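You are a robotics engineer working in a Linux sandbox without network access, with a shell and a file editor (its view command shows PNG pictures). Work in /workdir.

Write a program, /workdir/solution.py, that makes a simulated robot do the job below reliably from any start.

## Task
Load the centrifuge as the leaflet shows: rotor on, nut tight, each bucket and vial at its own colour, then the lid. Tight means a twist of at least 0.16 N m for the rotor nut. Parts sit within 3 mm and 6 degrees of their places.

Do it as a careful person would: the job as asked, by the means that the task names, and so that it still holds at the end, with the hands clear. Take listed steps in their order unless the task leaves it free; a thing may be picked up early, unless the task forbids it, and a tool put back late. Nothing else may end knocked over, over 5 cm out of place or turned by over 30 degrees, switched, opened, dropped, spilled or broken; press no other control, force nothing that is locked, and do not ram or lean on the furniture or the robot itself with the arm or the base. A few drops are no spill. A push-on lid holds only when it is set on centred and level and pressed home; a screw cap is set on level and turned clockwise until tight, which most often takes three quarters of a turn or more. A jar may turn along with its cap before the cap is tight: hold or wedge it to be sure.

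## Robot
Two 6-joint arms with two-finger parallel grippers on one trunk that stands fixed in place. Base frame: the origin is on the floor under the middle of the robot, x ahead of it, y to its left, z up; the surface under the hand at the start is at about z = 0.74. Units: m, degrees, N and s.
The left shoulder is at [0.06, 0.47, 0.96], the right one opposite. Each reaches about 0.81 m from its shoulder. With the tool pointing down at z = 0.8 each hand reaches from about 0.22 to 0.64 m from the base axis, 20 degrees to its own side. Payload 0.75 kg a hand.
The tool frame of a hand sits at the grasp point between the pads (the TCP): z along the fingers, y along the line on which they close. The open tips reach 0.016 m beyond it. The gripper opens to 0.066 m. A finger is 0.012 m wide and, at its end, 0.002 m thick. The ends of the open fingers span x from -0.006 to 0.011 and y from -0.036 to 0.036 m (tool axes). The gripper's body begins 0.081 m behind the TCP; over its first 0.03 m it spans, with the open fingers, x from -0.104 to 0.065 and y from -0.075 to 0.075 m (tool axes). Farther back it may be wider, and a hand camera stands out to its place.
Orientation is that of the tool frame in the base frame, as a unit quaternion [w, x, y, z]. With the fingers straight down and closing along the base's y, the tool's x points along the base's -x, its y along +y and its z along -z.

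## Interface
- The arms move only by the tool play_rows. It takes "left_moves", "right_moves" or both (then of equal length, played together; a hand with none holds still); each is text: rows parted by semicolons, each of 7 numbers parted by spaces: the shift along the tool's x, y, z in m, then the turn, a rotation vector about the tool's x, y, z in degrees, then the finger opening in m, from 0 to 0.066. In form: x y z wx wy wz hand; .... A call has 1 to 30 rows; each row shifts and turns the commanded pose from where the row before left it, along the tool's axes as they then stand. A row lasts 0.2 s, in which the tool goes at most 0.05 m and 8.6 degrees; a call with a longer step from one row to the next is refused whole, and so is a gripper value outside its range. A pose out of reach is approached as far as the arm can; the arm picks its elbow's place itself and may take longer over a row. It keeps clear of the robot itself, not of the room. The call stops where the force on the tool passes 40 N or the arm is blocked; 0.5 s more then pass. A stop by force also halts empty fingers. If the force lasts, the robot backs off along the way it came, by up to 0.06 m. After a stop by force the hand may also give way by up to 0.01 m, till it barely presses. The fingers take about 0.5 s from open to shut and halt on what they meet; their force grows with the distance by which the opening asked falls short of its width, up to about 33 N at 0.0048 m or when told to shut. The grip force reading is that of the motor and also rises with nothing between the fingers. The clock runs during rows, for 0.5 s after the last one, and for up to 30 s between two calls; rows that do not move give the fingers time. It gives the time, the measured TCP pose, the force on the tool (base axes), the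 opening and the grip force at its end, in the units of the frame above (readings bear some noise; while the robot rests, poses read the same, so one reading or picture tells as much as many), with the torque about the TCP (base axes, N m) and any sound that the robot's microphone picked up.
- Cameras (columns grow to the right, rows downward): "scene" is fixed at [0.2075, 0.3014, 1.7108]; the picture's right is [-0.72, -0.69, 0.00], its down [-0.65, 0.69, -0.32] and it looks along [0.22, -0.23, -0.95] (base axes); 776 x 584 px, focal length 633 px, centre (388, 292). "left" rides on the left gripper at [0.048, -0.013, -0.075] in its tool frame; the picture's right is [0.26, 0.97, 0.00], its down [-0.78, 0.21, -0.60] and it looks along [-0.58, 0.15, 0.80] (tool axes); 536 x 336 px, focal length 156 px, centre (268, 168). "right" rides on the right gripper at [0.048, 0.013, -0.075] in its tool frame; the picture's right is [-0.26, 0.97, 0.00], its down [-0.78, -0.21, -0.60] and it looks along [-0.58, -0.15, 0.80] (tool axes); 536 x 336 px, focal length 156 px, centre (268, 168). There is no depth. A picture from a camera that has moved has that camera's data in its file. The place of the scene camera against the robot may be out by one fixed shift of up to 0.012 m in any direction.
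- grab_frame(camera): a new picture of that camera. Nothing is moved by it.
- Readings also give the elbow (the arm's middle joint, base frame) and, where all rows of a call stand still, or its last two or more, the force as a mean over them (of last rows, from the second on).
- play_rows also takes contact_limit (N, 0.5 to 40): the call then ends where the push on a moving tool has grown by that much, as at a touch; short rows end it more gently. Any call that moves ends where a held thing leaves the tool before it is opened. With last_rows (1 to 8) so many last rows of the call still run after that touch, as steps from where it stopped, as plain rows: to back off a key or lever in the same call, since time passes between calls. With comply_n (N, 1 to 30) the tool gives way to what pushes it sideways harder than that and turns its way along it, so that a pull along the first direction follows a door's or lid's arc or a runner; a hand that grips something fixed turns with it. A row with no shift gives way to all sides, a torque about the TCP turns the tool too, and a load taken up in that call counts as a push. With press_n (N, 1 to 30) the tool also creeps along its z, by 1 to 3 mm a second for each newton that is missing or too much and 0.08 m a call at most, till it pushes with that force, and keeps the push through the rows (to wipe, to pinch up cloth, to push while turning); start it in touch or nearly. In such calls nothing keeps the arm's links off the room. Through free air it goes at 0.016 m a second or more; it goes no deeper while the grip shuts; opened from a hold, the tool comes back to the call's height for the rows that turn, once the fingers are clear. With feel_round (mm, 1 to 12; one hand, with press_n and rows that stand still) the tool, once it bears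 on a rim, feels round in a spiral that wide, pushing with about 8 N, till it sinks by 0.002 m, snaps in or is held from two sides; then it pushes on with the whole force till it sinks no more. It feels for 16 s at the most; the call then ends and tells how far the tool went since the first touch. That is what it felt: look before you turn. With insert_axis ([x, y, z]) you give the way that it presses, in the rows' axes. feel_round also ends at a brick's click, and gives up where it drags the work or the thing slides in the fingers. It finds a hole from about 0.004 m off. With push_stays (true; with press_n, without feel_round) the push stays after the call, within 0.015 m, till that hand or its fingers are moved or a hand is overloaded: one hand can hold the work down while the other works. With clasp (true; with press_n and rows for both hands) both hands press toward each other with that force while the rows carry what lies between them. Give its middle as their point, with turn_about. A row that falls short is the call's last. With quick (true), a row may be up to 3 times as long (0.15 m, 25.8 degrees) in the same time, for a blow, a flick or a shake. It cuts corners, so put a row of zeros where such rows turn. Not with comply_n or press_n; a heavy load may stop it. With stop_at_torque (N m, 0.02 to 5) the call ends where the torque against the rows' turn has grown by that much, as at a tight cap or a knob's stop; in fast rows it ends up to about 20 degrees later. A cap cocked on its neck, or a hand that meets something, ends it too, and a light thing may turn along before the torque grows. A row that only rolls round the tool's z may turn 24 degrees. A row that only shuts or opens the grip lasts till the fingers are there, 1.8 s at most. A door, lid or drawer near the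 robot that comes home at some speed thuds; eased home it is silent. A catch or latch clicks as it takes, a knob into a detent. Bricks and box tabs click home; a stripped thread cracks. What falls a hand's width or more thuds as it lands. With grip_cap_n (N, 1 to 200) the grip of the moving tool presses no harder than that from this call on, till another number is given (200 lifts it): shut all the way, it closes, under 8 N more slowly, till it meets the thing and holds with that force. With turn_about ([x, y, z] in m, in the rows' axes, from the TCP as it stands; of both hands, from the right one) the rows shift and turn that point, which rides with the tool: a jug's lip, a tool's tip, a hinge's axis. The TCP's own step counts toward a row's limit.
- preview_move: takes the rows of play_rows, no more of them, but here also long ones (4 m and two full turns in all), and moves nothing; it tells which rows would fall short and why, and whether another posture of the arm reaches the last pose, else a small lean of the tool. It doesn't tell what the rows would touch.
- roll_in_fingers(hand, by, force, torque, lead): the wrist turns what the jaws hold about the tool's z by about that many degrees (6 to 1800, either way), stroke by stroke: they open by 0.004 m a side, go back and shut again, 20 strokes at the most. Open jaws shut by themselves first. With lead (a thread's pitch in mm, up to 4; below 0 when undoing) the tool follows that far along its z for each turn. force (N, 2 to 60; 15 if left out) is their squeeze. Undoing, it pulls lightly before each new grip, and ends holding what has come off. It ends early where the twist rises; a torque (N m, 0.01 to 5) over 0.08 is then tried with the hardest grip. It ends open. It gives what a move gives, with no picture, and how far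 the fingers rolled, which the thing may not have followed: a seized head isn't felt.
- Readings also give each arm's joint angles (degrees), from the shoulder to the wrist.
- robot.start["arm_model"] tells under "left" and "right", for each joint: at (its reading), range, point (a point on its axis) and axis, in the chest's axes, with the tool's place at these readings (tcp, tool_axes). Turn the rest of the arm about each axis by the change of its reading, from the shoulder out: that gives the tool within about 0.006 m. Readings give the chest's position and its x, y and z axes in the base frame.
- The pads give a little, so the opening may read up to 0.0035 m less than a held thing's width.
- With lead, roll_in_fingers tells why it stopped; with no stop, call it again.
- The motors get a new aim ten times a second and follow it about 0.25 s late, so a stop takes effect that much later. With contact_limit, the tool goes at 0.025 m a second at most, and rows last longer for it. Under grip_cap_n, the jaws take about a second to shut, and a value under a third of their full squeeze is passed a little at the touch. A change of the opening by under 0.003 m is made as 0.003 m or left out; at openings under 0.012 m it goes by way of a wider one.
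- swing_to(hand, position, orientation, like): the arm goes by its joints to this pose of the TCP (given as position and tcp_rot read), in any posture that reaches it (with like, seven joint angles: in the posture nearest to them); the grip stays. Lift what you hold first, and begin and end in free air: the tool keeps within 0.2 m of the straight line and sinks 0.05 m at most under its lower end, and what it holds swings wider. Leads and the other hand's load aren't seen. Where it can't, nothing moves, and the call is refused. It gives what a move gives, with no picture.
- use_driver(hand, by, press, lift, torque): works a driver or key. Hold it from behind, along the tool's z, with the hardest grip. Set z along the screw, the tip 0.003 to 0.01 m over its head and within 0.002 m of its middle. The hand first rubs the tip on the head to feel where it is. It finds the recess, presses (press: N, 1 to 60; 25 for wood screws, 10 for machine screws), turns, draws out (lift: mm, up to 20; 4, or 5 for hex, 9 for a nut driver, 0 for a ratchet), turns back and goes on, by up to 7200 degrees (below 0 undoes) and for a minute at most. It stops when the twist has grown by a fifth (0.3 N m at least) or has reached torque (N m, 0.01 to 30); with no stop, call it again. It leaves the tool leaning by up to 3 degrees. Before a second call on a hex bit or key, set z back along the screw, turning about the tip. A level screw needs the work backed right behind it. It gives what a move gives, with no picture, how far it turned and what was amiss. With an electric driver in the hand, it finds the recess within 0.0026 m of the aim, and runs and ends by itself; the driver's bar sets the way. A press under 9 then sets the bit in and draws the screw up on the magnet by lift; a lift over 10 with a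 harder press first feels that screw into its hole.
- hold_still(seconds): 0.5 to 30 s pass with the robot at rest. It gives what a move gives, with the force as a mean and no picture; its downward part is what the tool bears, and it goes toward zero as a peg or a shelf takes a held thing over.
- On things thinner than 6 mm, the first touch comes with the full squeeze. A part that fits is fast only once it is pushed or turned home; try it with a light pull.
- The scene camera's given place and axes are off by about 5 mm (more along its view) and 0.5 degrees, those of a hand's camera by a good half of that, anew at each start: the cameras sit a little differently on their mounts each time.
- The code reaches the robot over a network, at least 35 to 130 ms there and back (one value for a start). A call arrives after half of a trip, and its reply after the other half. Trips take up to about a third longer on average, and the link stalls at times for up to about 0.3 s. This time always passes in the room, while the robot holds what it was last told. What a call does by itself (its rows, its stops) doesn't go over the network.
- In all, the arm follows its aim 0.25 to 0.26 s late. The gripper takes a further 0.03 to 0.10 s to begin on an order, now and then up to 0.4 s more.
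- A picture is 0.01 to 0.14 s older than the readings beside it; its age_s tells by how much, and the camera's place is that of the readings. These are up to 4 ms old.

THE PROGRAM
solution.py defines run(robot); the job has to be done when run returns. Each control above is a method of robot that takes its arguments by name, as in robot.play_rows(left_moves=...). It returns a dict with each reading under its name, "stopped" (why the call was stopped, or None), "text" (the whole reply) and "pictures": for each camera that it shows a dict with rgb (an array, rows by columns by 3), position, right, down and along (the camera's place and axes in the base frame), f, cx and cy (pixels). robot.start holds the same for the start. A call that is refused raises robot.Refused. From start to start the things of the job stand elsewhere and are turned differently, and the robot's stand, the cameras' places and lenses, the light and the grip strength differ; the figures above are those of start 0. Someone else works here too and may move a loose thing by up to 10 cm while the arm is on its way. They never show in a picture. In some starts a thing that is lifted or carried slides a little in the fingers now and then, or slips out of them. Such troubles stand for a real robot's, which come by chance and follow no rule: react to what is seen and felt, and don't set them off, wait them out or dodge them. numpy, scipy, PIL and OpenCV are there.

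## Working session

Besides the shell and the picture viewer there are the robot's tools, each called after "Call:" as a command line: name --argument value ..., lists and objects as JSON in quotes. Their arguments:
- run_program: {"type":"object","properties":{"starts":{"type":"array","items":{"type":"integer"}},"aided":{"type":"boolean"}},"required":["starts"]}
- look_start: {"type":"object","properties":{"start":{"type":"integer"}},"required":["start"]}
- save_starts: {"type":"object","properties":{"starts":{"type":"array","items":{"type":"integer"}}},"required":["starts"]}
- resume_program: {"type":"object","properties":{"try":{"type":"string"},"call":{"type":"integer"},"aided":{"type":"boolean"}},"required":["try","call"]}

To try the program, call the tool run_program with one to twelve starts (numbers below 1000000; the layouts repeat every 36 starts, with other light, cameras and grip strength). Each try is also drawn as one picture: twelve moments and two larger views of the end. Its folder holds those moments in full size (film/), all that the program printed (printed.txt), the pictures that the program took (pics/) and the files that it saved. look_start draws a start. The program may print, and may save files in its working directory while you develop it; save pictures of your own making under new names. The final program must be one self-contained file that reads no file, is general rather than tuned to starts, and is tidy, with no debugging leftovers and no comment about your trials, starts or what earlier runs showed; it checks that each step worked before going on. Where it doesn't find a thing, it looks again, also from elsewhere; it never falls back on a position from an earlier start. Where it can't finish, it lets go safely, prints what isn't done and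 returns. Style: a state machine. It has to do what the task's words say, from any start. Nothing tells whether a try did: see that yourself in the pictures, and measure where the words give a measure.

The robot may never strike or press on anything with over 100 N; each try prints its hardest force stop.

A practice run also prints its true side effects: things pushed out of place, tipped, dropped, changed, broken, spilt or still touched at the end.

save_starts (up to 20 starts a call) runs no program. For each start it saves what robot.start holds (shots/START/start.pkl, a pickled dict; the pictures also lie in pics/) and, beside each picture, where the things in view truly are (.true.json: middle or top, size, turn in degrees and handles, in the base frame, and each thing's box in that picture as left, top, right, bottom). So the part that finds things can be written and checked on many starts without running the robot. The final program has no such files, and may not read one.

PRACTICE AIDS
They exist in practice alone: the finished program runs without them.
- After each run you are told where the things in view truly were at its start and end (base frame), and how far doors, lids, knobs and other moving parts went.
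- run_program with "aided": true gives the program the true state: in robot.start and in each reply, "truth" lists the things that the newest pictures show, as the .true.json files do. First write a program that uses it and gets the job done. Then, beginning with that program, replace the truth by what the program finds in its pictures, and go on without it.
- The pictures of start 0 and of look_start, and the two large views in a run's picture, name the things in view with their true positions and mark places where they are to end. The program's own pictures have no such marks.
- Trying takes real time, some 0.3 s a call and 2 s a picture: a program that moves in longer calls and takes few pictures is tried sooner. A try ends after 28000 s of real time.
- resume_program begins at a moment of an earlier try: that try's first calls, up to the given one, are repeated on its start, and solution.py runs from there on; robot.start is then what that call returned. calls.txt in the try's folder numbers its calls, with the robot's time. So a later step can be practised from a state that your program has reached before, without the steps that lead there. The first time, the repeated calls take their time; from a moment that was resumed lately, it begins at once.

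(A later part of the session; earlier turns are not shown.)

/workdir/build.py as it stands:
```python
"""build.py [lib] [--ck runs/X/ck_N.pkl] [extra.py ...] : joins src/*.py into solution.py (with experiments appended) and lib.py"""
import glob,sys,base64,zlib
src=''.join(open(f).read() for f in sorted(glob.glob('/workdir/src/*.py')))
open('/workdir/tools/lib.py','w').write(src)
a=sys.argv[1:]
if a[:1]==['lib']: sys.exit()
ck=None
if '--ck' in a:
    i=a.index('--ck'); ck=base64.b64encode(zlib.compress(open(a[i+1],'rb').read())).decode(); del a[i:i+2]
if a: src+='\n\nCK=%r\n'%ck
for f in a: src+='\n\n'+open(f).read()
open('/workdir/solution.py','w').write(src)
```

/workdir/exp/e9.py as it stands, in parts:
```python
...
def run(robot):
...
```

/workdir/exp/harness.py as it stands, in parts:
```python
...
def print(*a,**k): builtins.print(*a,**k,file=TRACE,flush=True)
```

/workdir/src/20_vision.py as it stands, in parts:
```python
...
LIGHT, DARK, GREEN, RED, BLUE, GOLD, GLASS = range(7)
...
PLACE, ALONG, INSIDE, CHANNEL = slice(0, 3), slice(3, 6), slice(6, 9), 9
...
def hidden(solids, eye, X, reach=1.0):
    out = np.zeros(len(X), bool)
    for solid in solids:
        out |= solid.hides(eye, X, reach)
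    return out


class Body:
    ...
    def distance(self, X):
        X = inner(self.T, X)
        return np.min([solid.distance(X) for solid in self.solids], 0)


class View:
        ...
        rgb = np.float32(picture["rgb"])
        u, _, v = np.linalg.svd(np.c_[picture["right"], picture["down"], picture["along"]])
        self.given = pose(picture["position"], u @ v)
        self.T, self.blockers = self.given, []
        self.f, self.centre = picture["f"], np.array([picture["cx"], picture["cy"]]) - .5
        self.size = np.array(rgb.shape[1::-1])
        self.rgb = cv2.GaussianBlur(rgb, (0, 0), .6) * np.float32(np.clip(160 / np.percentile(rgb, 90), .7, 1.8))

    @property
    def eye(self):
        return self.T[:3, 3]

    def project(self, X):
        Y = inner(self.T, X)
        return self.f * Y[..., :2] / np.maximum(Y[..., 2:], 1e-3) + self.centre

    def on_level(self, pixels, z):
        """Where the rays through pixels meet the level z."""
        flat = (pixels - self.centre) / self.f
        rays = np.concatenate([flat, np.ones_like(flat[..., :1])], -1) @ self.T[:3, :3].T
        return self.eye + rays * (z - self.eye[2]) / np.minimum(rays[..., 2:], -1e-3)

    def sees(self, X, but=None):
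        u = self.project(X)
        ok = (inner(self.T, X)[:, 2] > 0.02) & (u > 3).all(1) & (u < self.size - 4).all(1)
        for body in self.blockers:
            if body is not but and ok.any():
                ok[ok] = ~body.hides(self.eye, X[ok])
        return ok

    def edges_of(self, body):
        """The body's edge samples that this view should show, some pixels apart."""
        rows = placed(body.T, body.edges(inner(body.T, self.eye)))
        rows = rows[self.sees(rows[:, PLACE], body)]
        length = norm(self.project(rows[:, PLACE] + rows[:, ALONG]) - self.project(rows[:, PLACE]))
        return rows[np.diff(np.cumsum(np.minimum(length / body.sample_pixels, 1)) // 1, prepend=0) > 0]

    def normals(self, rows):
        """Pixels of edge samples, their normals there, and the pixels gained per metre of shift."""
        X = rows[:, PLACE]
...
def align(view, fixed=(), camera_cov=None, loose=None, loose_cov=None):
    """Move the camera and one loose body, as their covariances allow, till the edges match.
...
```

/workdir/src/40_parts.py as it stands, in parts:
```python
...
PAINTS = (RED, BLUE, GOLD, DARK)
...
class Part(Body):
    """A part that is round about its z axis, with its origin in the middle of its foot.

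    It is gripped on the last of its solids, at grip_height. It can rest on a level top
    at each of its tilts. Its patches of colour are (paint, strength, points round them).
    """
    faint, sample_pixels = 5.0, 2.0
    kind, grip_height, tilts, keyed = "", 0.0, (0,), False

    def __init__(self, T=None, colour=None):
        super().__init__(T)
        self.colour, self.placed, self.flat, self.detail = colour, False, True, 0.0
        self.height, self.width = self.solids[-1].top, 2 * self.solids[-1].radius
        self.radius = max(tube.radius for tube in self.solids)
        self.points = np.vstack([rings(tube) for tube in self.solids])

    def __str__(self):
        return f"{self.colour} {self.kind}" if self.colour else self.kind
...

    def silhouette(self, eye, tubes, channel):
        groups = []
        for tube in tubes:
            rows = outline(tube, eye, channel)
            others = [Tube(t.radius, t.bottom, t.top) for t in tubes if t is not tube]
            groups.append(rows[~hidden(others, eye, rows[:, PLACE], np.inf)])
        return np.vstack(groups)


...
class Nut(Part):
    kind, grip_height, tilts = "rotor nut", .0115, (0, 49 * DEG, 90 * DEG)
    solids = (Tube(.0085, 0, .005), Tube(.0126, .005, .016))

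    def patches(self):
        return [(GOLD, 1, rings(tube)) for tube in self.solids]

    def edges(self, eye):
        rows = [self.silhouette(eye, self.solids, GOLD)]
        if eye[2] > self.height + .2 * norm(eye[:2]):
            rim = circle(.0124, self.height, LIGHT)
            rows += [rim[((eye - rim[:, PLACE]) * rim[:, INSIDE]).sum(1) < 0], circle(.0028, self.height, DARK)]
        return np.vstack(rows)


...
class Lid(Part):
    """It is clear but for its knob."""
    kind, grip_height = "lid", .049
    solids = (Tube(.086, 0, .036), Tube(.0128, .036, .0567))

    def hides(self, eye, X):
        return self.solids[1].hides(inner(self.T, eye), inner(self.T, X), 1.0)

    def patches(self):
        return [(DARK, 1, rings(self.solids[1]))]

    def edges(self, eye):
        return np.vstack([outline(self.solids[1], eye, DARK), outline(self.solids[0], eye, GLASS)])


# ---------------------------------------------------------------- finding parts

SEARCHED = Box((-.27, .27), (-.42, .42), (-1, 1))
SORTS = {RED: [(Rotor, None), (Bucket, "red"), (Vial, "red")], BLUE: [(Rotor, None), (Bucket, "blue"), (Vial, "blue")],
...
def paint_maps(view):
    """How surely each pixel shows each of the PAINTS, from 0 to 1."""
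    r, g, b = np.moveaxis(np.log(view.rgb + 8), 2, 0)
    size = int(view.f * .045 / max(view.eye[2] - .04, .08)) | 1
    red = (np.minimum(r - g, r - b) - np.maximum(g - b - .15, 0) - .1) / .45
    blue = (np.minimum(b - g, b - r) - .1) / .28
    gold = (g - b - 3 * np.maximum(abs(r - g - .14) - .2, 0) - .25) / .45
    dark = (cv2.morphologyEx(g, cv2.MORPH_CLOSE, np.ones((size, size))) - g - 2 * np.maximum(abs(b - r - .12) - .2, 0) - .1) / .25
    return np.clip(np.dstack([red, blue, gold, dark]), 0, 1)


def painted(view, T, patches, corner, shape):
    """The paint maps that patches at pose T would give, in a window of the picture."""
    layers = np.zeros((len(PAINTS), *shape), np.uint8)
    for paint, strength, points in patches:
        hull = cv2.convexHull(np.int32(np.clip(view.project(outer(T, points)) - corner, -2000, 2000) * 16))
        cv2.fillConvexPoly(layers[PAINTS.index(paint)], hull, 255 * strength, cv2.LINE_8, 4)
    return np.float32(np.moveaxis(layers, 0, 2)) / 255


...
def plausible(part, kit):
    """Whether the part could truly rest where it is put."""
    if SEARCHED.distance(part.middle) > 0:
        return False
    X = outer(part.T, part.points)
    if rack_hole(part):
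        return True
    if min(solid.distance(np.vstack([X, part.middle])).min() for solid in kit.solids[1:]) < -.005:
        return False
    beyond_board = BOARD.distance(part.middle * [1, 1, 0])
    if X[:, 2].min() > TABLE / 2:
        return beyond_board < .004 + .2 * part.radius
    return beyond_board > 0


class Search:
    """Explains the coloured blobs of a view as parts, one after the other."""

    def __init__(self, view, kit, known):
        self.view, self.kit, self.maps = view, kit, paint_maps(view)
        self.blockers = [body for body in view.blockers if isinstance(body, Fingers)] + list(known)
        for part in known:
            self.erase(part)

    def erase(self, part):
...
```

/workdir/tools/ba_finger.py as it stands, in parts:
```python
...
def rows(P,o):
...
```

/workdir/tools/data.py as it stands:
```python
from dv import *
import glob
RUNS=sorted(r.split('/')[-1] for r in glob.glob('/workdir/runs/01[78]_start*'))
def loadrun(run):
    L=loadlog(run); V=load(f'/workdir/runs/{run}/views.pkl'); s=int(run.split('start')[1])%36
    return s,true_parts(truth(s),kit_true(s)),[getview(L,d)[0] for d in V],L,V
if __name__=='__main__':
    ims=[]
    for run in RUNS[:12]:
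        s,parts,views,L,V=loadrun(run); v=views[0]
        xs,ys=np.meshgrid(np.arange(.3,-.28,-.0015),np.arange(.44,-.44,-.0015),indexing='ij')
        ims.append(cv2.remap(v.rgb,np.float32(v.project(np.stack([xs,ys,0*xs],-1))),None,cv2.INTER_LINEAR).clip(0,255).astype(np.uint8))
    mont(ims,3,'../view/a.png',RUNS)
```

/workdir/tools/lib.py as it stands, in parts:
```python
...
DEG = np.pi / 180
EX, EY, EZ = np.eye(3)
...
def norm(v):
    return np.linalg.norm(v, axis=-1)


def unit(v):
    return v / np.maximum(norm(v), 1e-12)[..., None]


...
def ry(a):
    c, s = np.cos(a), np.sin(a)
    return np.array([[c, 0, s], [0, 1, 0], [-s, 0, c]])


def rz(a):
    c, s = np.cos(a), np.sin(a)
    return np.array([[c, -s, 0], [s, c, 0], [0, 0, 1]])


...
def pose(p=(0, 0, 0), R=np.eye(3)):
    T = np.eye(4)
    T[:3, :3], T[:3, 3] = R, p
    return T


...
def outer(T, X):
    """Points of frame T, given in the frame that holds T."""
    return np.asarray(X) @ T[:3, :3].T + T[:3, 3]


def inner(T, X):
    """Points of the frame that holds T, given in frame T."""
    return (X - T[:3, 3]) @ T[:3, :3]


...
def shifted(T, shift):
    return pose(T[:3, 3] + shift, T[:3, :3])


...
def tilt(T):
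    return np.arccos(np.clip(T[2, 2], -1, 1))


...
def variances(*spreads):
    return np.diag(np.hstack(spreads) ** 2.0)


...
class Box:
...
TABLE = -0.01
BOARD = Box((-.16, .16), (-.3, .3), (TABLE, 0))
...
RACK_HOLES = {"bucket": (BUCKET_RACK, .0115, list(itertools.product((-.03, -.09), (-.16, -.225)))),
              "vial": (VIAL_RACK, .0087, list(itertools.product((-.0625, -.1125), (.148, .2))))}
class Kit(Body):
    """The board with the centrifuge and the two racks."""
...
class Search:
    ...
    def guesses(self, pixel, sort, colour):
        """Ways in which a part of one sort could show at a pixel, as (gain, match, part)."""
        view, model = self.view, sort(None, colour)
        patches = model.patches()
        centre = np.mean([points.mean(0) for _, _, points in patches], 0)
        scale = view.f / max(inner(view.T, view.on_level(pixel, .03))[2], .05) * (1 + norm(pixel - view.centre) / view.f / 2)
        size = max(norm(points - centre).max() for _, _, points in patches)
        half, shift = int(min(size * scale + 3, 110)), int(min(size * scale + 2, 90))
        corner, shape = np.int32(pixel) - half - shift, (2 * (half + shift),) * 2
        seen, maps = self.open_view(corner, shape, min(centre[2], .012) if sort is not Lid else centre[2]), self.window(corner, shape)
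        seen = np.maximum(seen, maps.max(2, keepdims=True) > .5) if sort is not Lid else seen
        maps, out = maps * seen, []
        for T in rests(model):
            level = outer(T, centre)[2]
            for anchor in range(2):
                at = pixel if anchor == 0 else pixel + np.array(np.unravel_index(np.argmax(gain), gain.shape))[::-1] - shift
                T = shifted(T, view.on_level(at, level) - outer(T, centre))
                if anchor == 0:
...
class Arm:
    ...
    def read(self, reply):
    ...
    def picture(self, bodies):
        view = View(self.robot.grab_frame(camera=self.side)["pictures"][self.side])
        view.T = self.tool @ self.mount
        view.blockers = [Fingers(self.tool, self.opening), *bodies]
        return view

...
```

View /workdir/view/a.png

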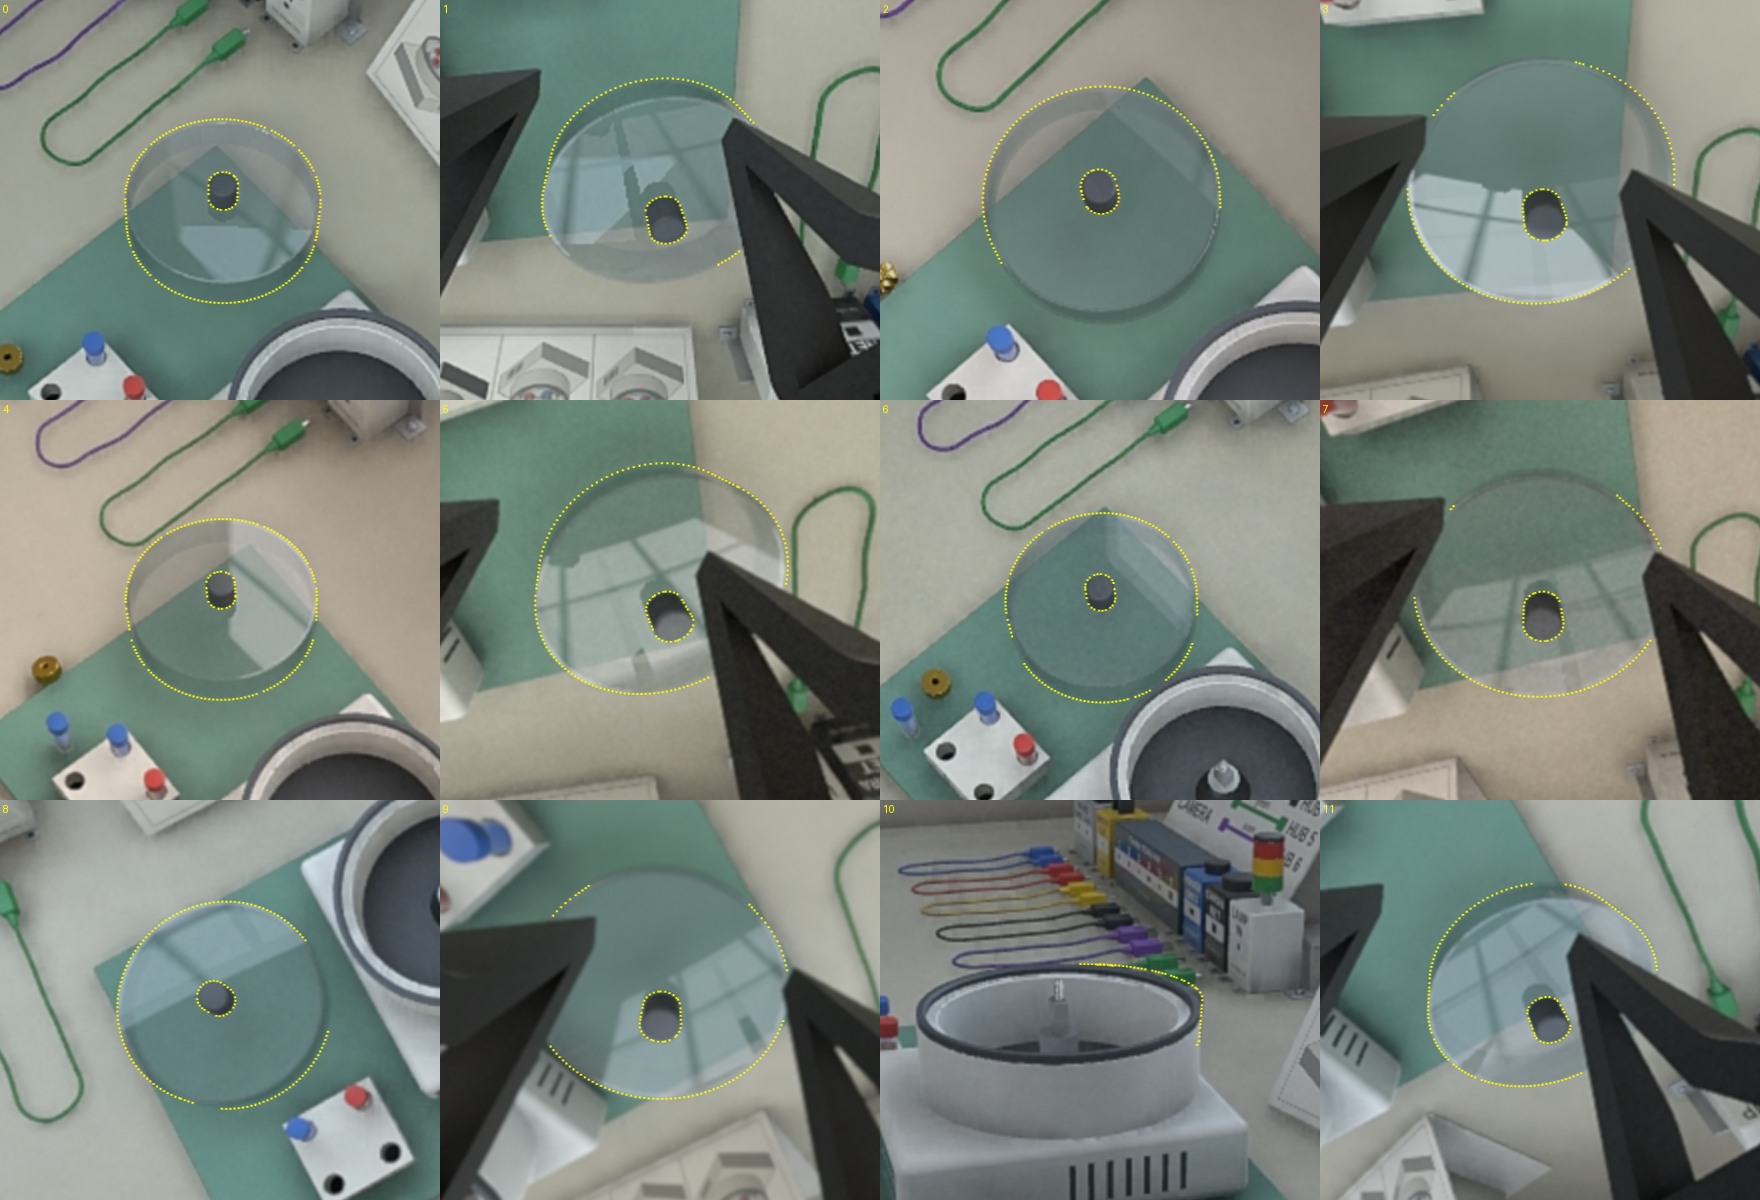

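```bash
cd /workdir && python - <<'E'
s=open('/workdir/src/20_vision.py').read()
s=s.replace("rows = rows[self.sees(rows[:, PLACE], body)]","rows = rows[self.sees(rows[:, PLACE] + .003 * unit(self.eye - rows[:, PLACE]), body)]")
open('/workdir/src/20_vision.py','w').write(s)
s=open('/workdir/src/40_parts.py').read()
s=s[:s.index('\n\n# ---------------------------------------------------------------- finding parts')]
s=s.replace('''    It is gripped on the last of its solids, at grip_height. It can rest on a level top
    at each of its tilts. Its patches of colour are (paint, strength, points round them).
    """
    faint, sample_pixels = 5.0, 2.0
    kind, grip_height, tilts, keyed = "", 0.0, (0,), False
''','''    It is gripped on the last of its solids, at grip_height. It can rest on a level top
    at each of its tilts, and across the board's edge at about edge_tilt. Its patches of
    colour are (paint, strength, points round the patch).
    """
    faint, sample_pixels = 5.0, 2.0
    kind, grip_height, tilts, edge_tilt, keyed = "", 0.0, (0,), 0.0, False
''').replace("self.colour, self.placed, self.flat, self.detail = colour, False, True, 0.0","self.colour, self.placed, self.detail = colour, False, 0.0")
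s=s.replace('''    def silhouette(self''','''    @property
    def lying(self):
        return tilt(self.T) > 33 * DEG

    @property
    def by_edge(self):
        return abs(max(abs(self.T[:2, 3]) - BOARD.high[:2])) < self.solids[0].radius + .006

    @property
    def flat(self):
        """Whether it surely stands upright."""
        return not self.lying and not (self.by_edge and self.edge_tilt)

    def freedom(self, shift, turn):
        """The covariance of its pose where it rests, if it may be out by a shift and a turn."""
        turns = [EZ * turn * (self.keyed or self.lying)]
        if self.lying:
            turns.append(self.T[:3, 1] * min(turn, 4 * DEG))
        elif not self.flat:
            turns += [EX * self.edge_tilt, EY * self.edge_tilt]
        spread = np.array([np.r_[np.cross(axis, self.T[:3, 3] - self.middle), axis] for axis in turns])
        return spread.T @ spread + variances(shift, shift, .002 if self.by_edge or self.lying else .0004, 0, 0, 0)

    def silhouette(self''')
s=s.replace('''kind, grip_height, tilts = "rotor nut", .0115, (0, 49 * DEG, 90 * DEG)''','''kind, grip_height, tilts, edge_tilt = "rotor nut", .0115, (0, 49 * DEG, 90 * DEG), 8 * DEG''')
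s=s.replace('''kind, grip_height = "lid", .049''','''kind, grip_height, edge_tilt = "lid", .049, 3 * DEG''')
open('/workdir/src/40_parts.py','w').write(s)
E
cat > src/45_search.py <<'E'


# ---------------------------------------------------------------- finding parts

SEARCHED = Box((-.27, .26), (-.42, .42), (-1, 1))
SORTS = {RED: [(Bucket, "red"), (Vial, "red")], BLUE: [(Bucket, "blue"), (Vial, "blue")],
         GOLD: [(Nut, None)], DARK: [(Lid, None)]}


def paint_maps(view):
    """How surely each pixel shows each of the PAINTS, from 0 to 1."""
    r, g, b = np.moveaxis(np.log(view.rgb + 8), 2, 0)
    size = int(view.f * .045 / max(view.eye[2] - .04, .08)) | 1
    shade = cv2.morphologyEx(g, cv2.MORPH_CLOSE, np.ones((size, size))) - g
    red = (np.minimum(r - g, r - b) - np.maximum(g - b - .15, 0) - .07) / .5
    blue = (np.minimum(b - g, b - r) - .08) / .3
    gold = (g - b - 3 * np.maximum(abs(r - g - .14) - .2, 0) - .25) / .6
    dark = (shade - 2 * np.maximum(abs(b - r - .12) - .2, 0) - 3 * np.maximum(g - r - .2, 0) - .1) / .25
    return np.clip(np.dstack([red, blue, gold, dark]), 0, 1)


def painted(view, T, patches, corner, shape):
    """The paint maps that patches at pose T would give, in a window of the picture."""
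    layers = np.zeros((len(PAINTS), *shape), np.uint8)
    for paint, strength, points in patches:
        hull = cv2.convexHull(np.int32(np.clip(view.project(outer(T, points)) - corner, -2000, 2000) * 16))
        cv2.fillConvexPoly(layers[PAINTS.index(paint)], hull, 255 * strength, cv2.LINE_8, 4)
    return cv2.GaussianBlur(np.float32(np.moveaxis(layers, 0, 2)) / 255, (0, 0), .8)


def rests(part, level, angle):
    """The poses, turned all ways, in which a part rests on a level at one of its tilts."""
    count = 16 if angle else 12 if part.keyed else 1
    for k in range(count):
        R = rz(k * (2 if angle else 1) * np.pi / count) @ ry(angle)
        yield pose(EZ * (level - (part.points @ R[2]).min()), R)


def in_rack(part):
    holes = RACK_HOLES[part.kind][2] if part.kind in RACK_HOLES else ()
    return not part.lying and part.T[2, 3] > TABLE / 2 and any(norm(part.T[:2, 3] - at) < .008 for at in holes)


def plausible(part, kit):
    """Whether the part could truly rest where it is put."""
    if in_rack(part):
        return True
    X = outer(part.T, np.vstack([part.points * [k, k, 1] for k in (1, .6, .3)]))
    if SEARCHED.distance(part.middle) > 0 or min(solid.distance(X).min() for solid in kit.solids[1:]) < -.006:
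        return False
    beyond_board = max(abs(part.middle[:2]) - BOARD.high[:2])
    return beyond_board < .004 + .2 * part.radius if X[:, 2].min() > TABLE / 2 else beyond_board > 0


class Search:
    """Explains the coloured blobs of a view as parts, one after the other."""

    def __init__(self, view, kit, known):
        self.view, self.kit, self.maps = view, kit, paint_maps(view)
        view.blockers = [body for body in view.blockers if not isinstance(body, (Part, Kit))] + [kit]
        for part in known:
            self.take(part)

    def take(self, part):
        """Count what a part shows as explained, and what lies behind it as hidden."""
        cover = painted(self.view, part.T, part.patches(), 0, self.maps.shape[:2])
        self.maps[cv2.dilate(cover, np.ones((3, 3))) > .03] = 0
        self.view.blockers.append(part)

    def window(self, corner, shape, level):
        """A window of the paint maps, and which of its pixels see down to a level."""
        maps = cv2.warpAffine(self.maps, np.float32(np.c_[np.eye(2), -corner]), shape[::-1], flags=cv2.INTER_NEAREST)
        pixels = corner + np.moveaxis(np.mgrid[:shape[0]:2, :shape[1]:2][::-1], 0, 2) + .5
        seen = self.view.sees(self.view.on_level(pixels, level).reshape(-1, 3)).reshape(pixels.shape[:2])
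        seen = np.maximum(seen.repeat(2, 0).repeat(2, 1), maps[..., :-1].max(2) > .5)
        return maps * seen[..., None], np.float32(seen)

    def guesses(self, pixel, sort, colour):
        """For each way to rest, the pose in which a part best explains the paint near a pixel."""
        view, model = self.view, sort(None, colour)
        patches = model.patches()
        centre = np.mean([points.mean(0) for _, _, points in patches], 0)
        scale = view.f / max(inner(view.T, view.on_level(pixel, .03))[2], .05) * (1 + norm(pixel - view.centre) / view.f / 3)
        half = int(min(max(norm(points - centre).max() for _, _, points in patches) * scale + 3, 100))
        corner = np.int32(pixel) - 2 * half
        maps, seen = self.window(corner, (4 * half,) * 2, centre[2] if sort is Lid else .012)
        for level, angle in itertools.product((0, TABLE), model.tilts):
            best = (0, None)
            for T in rests(model, level, angle):
                middle = outer(T, centre)
                cover = painted(view, shifted(T, view.on_level(pixel, middle[2]) - middle), patches, corner + half, (2 * half,) * 2)
                overlap = np.maximum(cv2.matchTemplate(maps, cover, cv2.TM_CCORR), 0)
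                expected = cv2.matchTemplate(seen, (cover ** 2).sum(2), cv2.TM_CCORR) + .05 * (cover ** 2).sum() + 1
                gains = np.where(overlap > .25 * expected, overlap ** 2 / expected, 0)
                _, gain, _, at = cv2.minMaxLoc(gains)
                if gain > best[0]:
                    part = sort(shifted(T, view.on_level(pixel + at - half, middle[2]) - middle), colour)
                    best = (gain, part) if plausible(part, self.kit) else best
            if best[1]:
                yield best

    def verified(self, gain, part):
        """Fit a guess by its edges, and tell how well it stands up."""
        view = self.view
        pixel_size = norm(part.middle - view.eye) / view.f
        fit = align(view, loose=part, loose_cov=part.freedom(1.5 * pixel_size, 7 * DEG))
        hits, samples = fit.hits[1], fit.samples[1]
        shown = view.sees(outer(part.T, part.points[-20:]), part).mean()
        part.detail = shown * hits / max(samples, 1) / pixel_size
        part.dbg = gain, hits, samples, shown
        if hits < max(.5 * samples, 10) or shown < .3 or not plausible(part, self.kit):
            return 0
        return hits - .6 * (samples - hits) + 2 * np.sqrt(gain)

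    def blobs(self, paint, level=.5):
        count, _, stats, centres = cv2.connectedComponentsWithStats(np.uint8(self.maps[..., PAINTS.index(paint)] > level))
        order = 1 + np.argsort(-stats[1:, cv2.CC_STAT_AREA])
        return [centres[k] for k in order if stats[k, cv2.CC_STAT_AREA] >= 14
                and SEARCHED.distance(self.view.on_level(centres[k], .02)) < .03]

    def explain(self, pixel, sorts):
        """The best part for the paint at a pixel, with its score."""
        guesses = [guess for sort in sorts for guess in self.guesses(pixel, *sort)]
        guesses = [guess for guess in guesses if guess[0] > .5 * max(gain for gain, _ in guesses)]
        self.all = [(self.verified(*guess), guess[1]) for guess in guesses]
        return max(self.all, key=lambda pair: pair[0], default=(0, None))

    def find_single(self, sort, pixels):
        score, part = max((self.explain(pixel, [(sort, None)]) for pixel in pixels), key=lambda pair: pair[0], default=(0, None))
        if score <= 0:
            return []
        self.take(part)
        return [part]

    def find_all(self, paint):
        found, tried = [], []
        while True:
            pixel = next((p for p in self.blobs(paint) if all(norm(p - q) > 1 for q in tried)), None)
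            if pixel is None:
                return found
            tried.append(pixel)
            score, part = self.explain(pixel, SORTS[paint])
            if score > 0:
                found.append(part)
                self.take(part)

    def find(self):
        found = self.find_single(Rotor, self.blobs(RED, .25))
        found += self.find_all(RED) + self.find_all(BLUE) + self.find_single(Nut, self.blobs(GOLD))
        return found + self.find_single(Lid, self.blobs(DARK))
E
python build.py lib; cd tools; cat > det.py <<'E'
from data import *
from multiprocessing import Pool
VI=eval(sys.argv[1]); cv2.setNumThreads(1)
def one(run):
    s,parts,views,L,V=loadrun(run); kit=Kit(); out=[]
    for vi,v in list(enumerate(views))[VI]:
        vis=[q for q in parts if v.sees(outer(q.T,q.points[-20:]) if q.info['tilt']<10 else q.middle[None],[b for b in v.blockers if isinstance(b,Part) and norm(b.middle-q.middle)<.012][0] if vi else None).mean()>.8 and (vi==0 or norm(q.middle-v.eye)<.3)]
        t=time.time(); F=Search(v,kit,[]).find(); t=time.time()-t; used=set(); msg=[]; errs=[0]
        for p in F:
            c=[q for q in parts if str(q)==str(p) and norm(q.middle-p.middle)<.02]; d='%.0f %d/%d %.1f d%.0f'%(*p.dbg,p.detail)
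            if not c: msg.append('FALSE %s %s at %s'%(p,d,(p.middle*1000).round())); continue
            q=c[0]; used.add(q); e=(p.middle-q.middle)*1000; errs.append(norm(e))
            if norm(e)>6 or abs(tilt(p.T)/DEG-q.info['tilt'])>15: msg.append('%s e%s t%.0f/%d %s'%(p,e.round(),tilt(p.T)/DEG,q.info['tilt'],d))
        miss=[str(q) for q in vis if q not in used]
        if miss or msg: out.append('%s %d %.1fs med %.1f miss %s %s'%(run[-3:],vi,t,np.median(errs),miss,'; '.join(msg)))
    return out
for o in Pool(2).map(one,RUNS if len(sys.argv)<3 else [r for r in RUNS if r[-3:] in sys.argv[2:]]):
    for l in o: print(l[:330])
E
time python det.py "slice(0,1)"
```

```text
108 0 11.3s med 1.3 miss ['lid'] 
109 0 11.8s med 1.2 miss [] rotor nut e[ 0.  1. -1.] t48/90 79 28/42 1.0 d433
110 0 11.7s med 1.7 miss ['lid'] 
113 0 14.1s med 4.6 miss ['red bucket'] blue bucket e[-0.  6. -2.] t0/0 972 69/88 1.0 d694; FALSE blue bucket 6 10/14 0.5 d194 at [ 74. 336.  11.]; FALSE blue bucket 5 10/15 0.6 d222 at [104. 306.  21.]
117 0 11.6s med 2.7 miss ['red vial'] FALSE red bucket 118 24/46 1.0 d351 at [-65. 150.  21.]
123 0 14.3s med 2.3 miss [] rotor nut e[-2. -6. 10.] t50/49 88 22/26 1.0 d514
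137 0 7.9s med 2.5 miss ['blue vial', 'lid'] FALSE blue vial 34 15/20 1.0 d309 at [-64. 326.  -2.]; rotor nut e[ -7. -10.  10.] t49/49 27 13/17 1.0 d321
real	2m16.252s
user	4m27.158s
sys	0m0.493s
```

```bash
cd /workdir && python - <<'E'
s=open('/workdir/src/45_search.py').read()
s=s.replace("X = outer(part.T, np.vstack([part.points * [k, k, 1] for k in (1, .6, .3)]))","X = outer(part.T, np.vstack([part.points * k for k in (1, (1, 1, .35), (.6, .6, .35), (.3, .3, .35))]))")
s=s.replace("return beyond_board < .004 + .2 * part.radius if X[:, 2].min() > TABLE / 2 else beyond_board > 0","return beyond_board < .004 + .2 * part.radius if X[:, 2].min() > TABLE / 2 else beyond_board > -.5 * part.radius * (not part.flat)")
s=s.replace("centre[2] if sort is Lid else .012)","centre[2])")
s=s[:s.index("    def blobs(self")]+'''    def blobs(self, paint, level=.5, areas=(0, np.inf)):
        """The middles of a paint's blobs, the largest first; areas limits their true size."""
        view = self.view
        _, _, stats, centres = cv2.connectedComponentsWithStats(np.uint8(self.maps[..., PAINTS.index(paint)] > level))
        X, pixels = view.on_level(centres, .03), stats[:, cv2.CC_STAT_AREA]
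        area = pixels * inner(view.T, X)[:, 2] ** 3 / norm(X - view.eye) / view.f ** 2
        good = (pixels >= 14) & (SEARCHED.distance(X) < .03) & (area > areas[0]) & (area < areas[1])
        return [centres[k] for k in 1 + np.argsort(-pixels[1:]) if good[k]]

    def explain(self, pixel, sorts):
        """The best part for the paint at a pixel, with its score."""
        guesses = [guess for sort in sorts for guess in self.guesses(pixel, *sort)]
        guesses = [guess for guess in guesses if guess[0] > .6 * max(gain for gain, _ in guesses)]
        return max(((self.verified(*guess), guess[1]) for guess in guesses), key=lambda pair: pair[0], default=(0, None))

    def find_single(self, sort, pixels, enough):
        best = (0, None)
        for pixel in pixels:
            best = max(best, self.explain(pixel, [(sort, None)]), key=lambda pair: pair[0])
            if best[0] > enough:
                break
        if best[1]:
            self.take(best[1])
        return [best[1]] if best[1] else []

    def find_all(self, paint):
        found, tried = [], []
        while True:
            pixel = next((p for p in self.blobs(paint) if all(norm(p - q) > 1 for q in tried)), None)
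            if pixel is None:
                return found
            tried.append(pixel)
            score, part = self.explain(pixel, SORTS[paint])
            if score > 0:
                found.append(part)
                self.take(part)

    def find(self):
        by_side = lambda pixels, side: sorted(pixels, key=lambda p: norm(self.view.on_level(p, .03)[:2] - (.1, .22 * side)))
        found = self.find_single(Rotor, by_side(self.blobs(RED, .25), -1), 100)
        found += self.find_all(RED) + self.find_all(BLUE) + self.find_single(Nut, self.blobs(GOLD), 30)
        return found + self.find_single(Lid, by_side(self.blobs(DARK, .4, (.00025, .0016)), 1), 80)
'''
s=s.replace("if hits < max(.5 * samples, 10) or","if hits < max(.5 * samples, 10) or gain < 15 or")
open('/workdir/src/45_search.py','w').write(s)
E
python build.py lib; cd tools; sed -i 's/if miss or msg:/if miss or msg or t>5:/' det.py; export OMP_NUM_THREADS=1; time python det.py "slice(0,1)";  time python det.py "slice(1,9)"
```

```text
108 0 2.7s med 1.5 miss [] lid e[  4.   3. -10.] t7/6 225 125/152 1.0 d457
109 0 2.8s med 1.3 miss [] rotor nut e[ 0.  1. -1.] t48/90 79 28/42 1.0 d433
110 0 2.7s med 2.0 miss [] lid e[  3.   4. -11.] t7/6 225 129/139 1.0 d504
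113 0 3.9s med 4.8 miss ['red bucket', 'rotor nut'] blue bucket e[-0.  6. -2.] t0/0 972 69/88 1.0 d694
123 0 2.7s med 2.3 miss [] rotor nut e[-2. -6. 10.] t50/49 88 22/26 1.0 d514
137 0 2.8s med 2.4 miss ['blue vial', 'blue bucket', 'lid'] FALSE blue vial 34 15/20 1.0 d309 at [-64. 326.  -2.]; rotor nut e[ -7. -10.  10.] t49/49 27 13/17 1.0 d321
108 4 2.7s med 3.0 miss [] FALSE blue vial 216 14/27 0.6 d205 at [ -37. -224.   30.]
108 5 2.9s med 2.2 miss [] red bucket e[ -7. -13. -10.] t83/0 280 15/25 0.6 d243; FALSE red vial 261 11/17 0.4 d202 at [ -32. -170.   30.]; FALSE rotor nut 49 25/34 1.0 d377 at [ 177. -380.    2.]
109 1 2.0s med 0.8 miss [] rotor nut e[ 0. -0. -2.] t46/90 151 26/43 1.0 d357
109 2 1.7s med 0.7 miss [] rotor nut e[ 2. -4. 10.] t89/90 109 17/19 0.5 d273
109 5 2.3s med 1.9 miss [] blue bucket e[ -7.  11. -10.] t85/0 2132 45/53 0.5 d235
110 2 1.7s med 0.6 miss ['lid'] 
112 3 1.9s med 2.3 miss [] rotor nut e[ 0.  1. -5.] t7/48 311 35/59 1.0 d534
112 4 2.5s med 2.7 miss ['red bucket'] FALSE blue bucket 18 14/19 0.6 d180 at [  70. -228.   12.]
113 3 2.8s med 2.6 miss [] FALSE red vial 123 11/18 0.8 d280 at [ -63. -253.    8.]; FALSE blue bucket 18 22/37 1.0 d320 at [   5. -224.   21.]
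115 2 2.1s med 0.7 miss ['lid'] 
118 2 3.2s med 0.7 miss ['lid'] 
118 4 2.2s med 1.9 miss [] FALSE rotor nut 23 19/30 1.0 d298 at [ 188. -390.    1.]
121 4 1.4s med 1.7 miss [] FALSE rotor nut 15 16/30 0.8 d196 at [ 202. -404.    3.]
123 3 2.8s med 1.7 miss [] rotor nut e[-2. -1.  1.] t90/49 298 26/34 1.0 d724
123 5 1.9s med 2.7 miss [] FALSE rotor nut 60 24/34 1.0 d359 at [ 111. -409.    1.]
127 1 3.0s med 1.4 miss [] red vial e[ 5. -5. -0.] t88/88 42 22/37 1.0 d300
127 2 3.6s med 1.7 miss ['red vial', 'lid'] red vial e[  2. -14.   0.] t88/88 145 11/22 0.3 d93; FALSE blue bucket 49 23/34 0.5 d225 at [-119.  242.   13.]
127 3 2.4s med 1.2 miss ['red vial'] 
131 2 2.1s med 0.2 miss ['lid'] 
132 4 2.6s med 2.3 miss [] FALSE red vial 245 10/18 0.3 d151 at [ -30. -173.   30.]
132 5 4.8s med 1.0 miss [] red bucket e[-3. 15. -9.] t83/0 2896 50/61 0.3 d179
134 2 2.2s med 1.3 miss ['lid'] 
134 3 2.9s med 3.3 miss [] blue bucket e[ 0.  5. -3.] t0/0 337 30/34 0.5 d277
134 4 4.6s med 2.1 miss [] blue bucket e[-9. 12. -9.] t83/0 1621 52/63 0.3 d139
134 5 2.2s med 3.0 miss [] red bucket e[-3.  5. -1.] t84/83 910 75/87 1.0 d817
135 1 2.2s med 3.8 miss ['red vial'] 
135 2 1.5s med 2.0 miss ['lid'] 
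135 5 3.4s med 2.0 miss [] FALSE rotor nut 35 19/34 1.0 d282 at [ 186. -387.    1.]
137 3 3.0s med 2.3 miss [] FALSE blue vial 255 10/18 1.0 d384 at [-40. 215.  10.]; rotor nut e[-2.  2. -4.] t7/49 358 40/63 1.0 d582
137 4 2.9s med 2.9 miss ['blue bucket'] red bucket e[ 6.  2. -2.] t0/0 260 39/40 1.0 d554
141 4 4.0s med 1.9 miss ['blue bucket'] FALSE blue vial 179 17/33 1.0 d314 at [ -35. -221.   30.]
141 5 5.1s med 2.2 miss [] 
143 2 1.7s med 1.1 miss ['lid'] 
143 3 4.8s med 1.9 miss [] FALSE red vial 369 10/19 0.3 d147 at [-143.  108.   10.]
real	0m35.820s
user	1m7.777s
sys	0m0.513s

real	2m31.745s
user	4m34.136s
sys	0m0.605s
```

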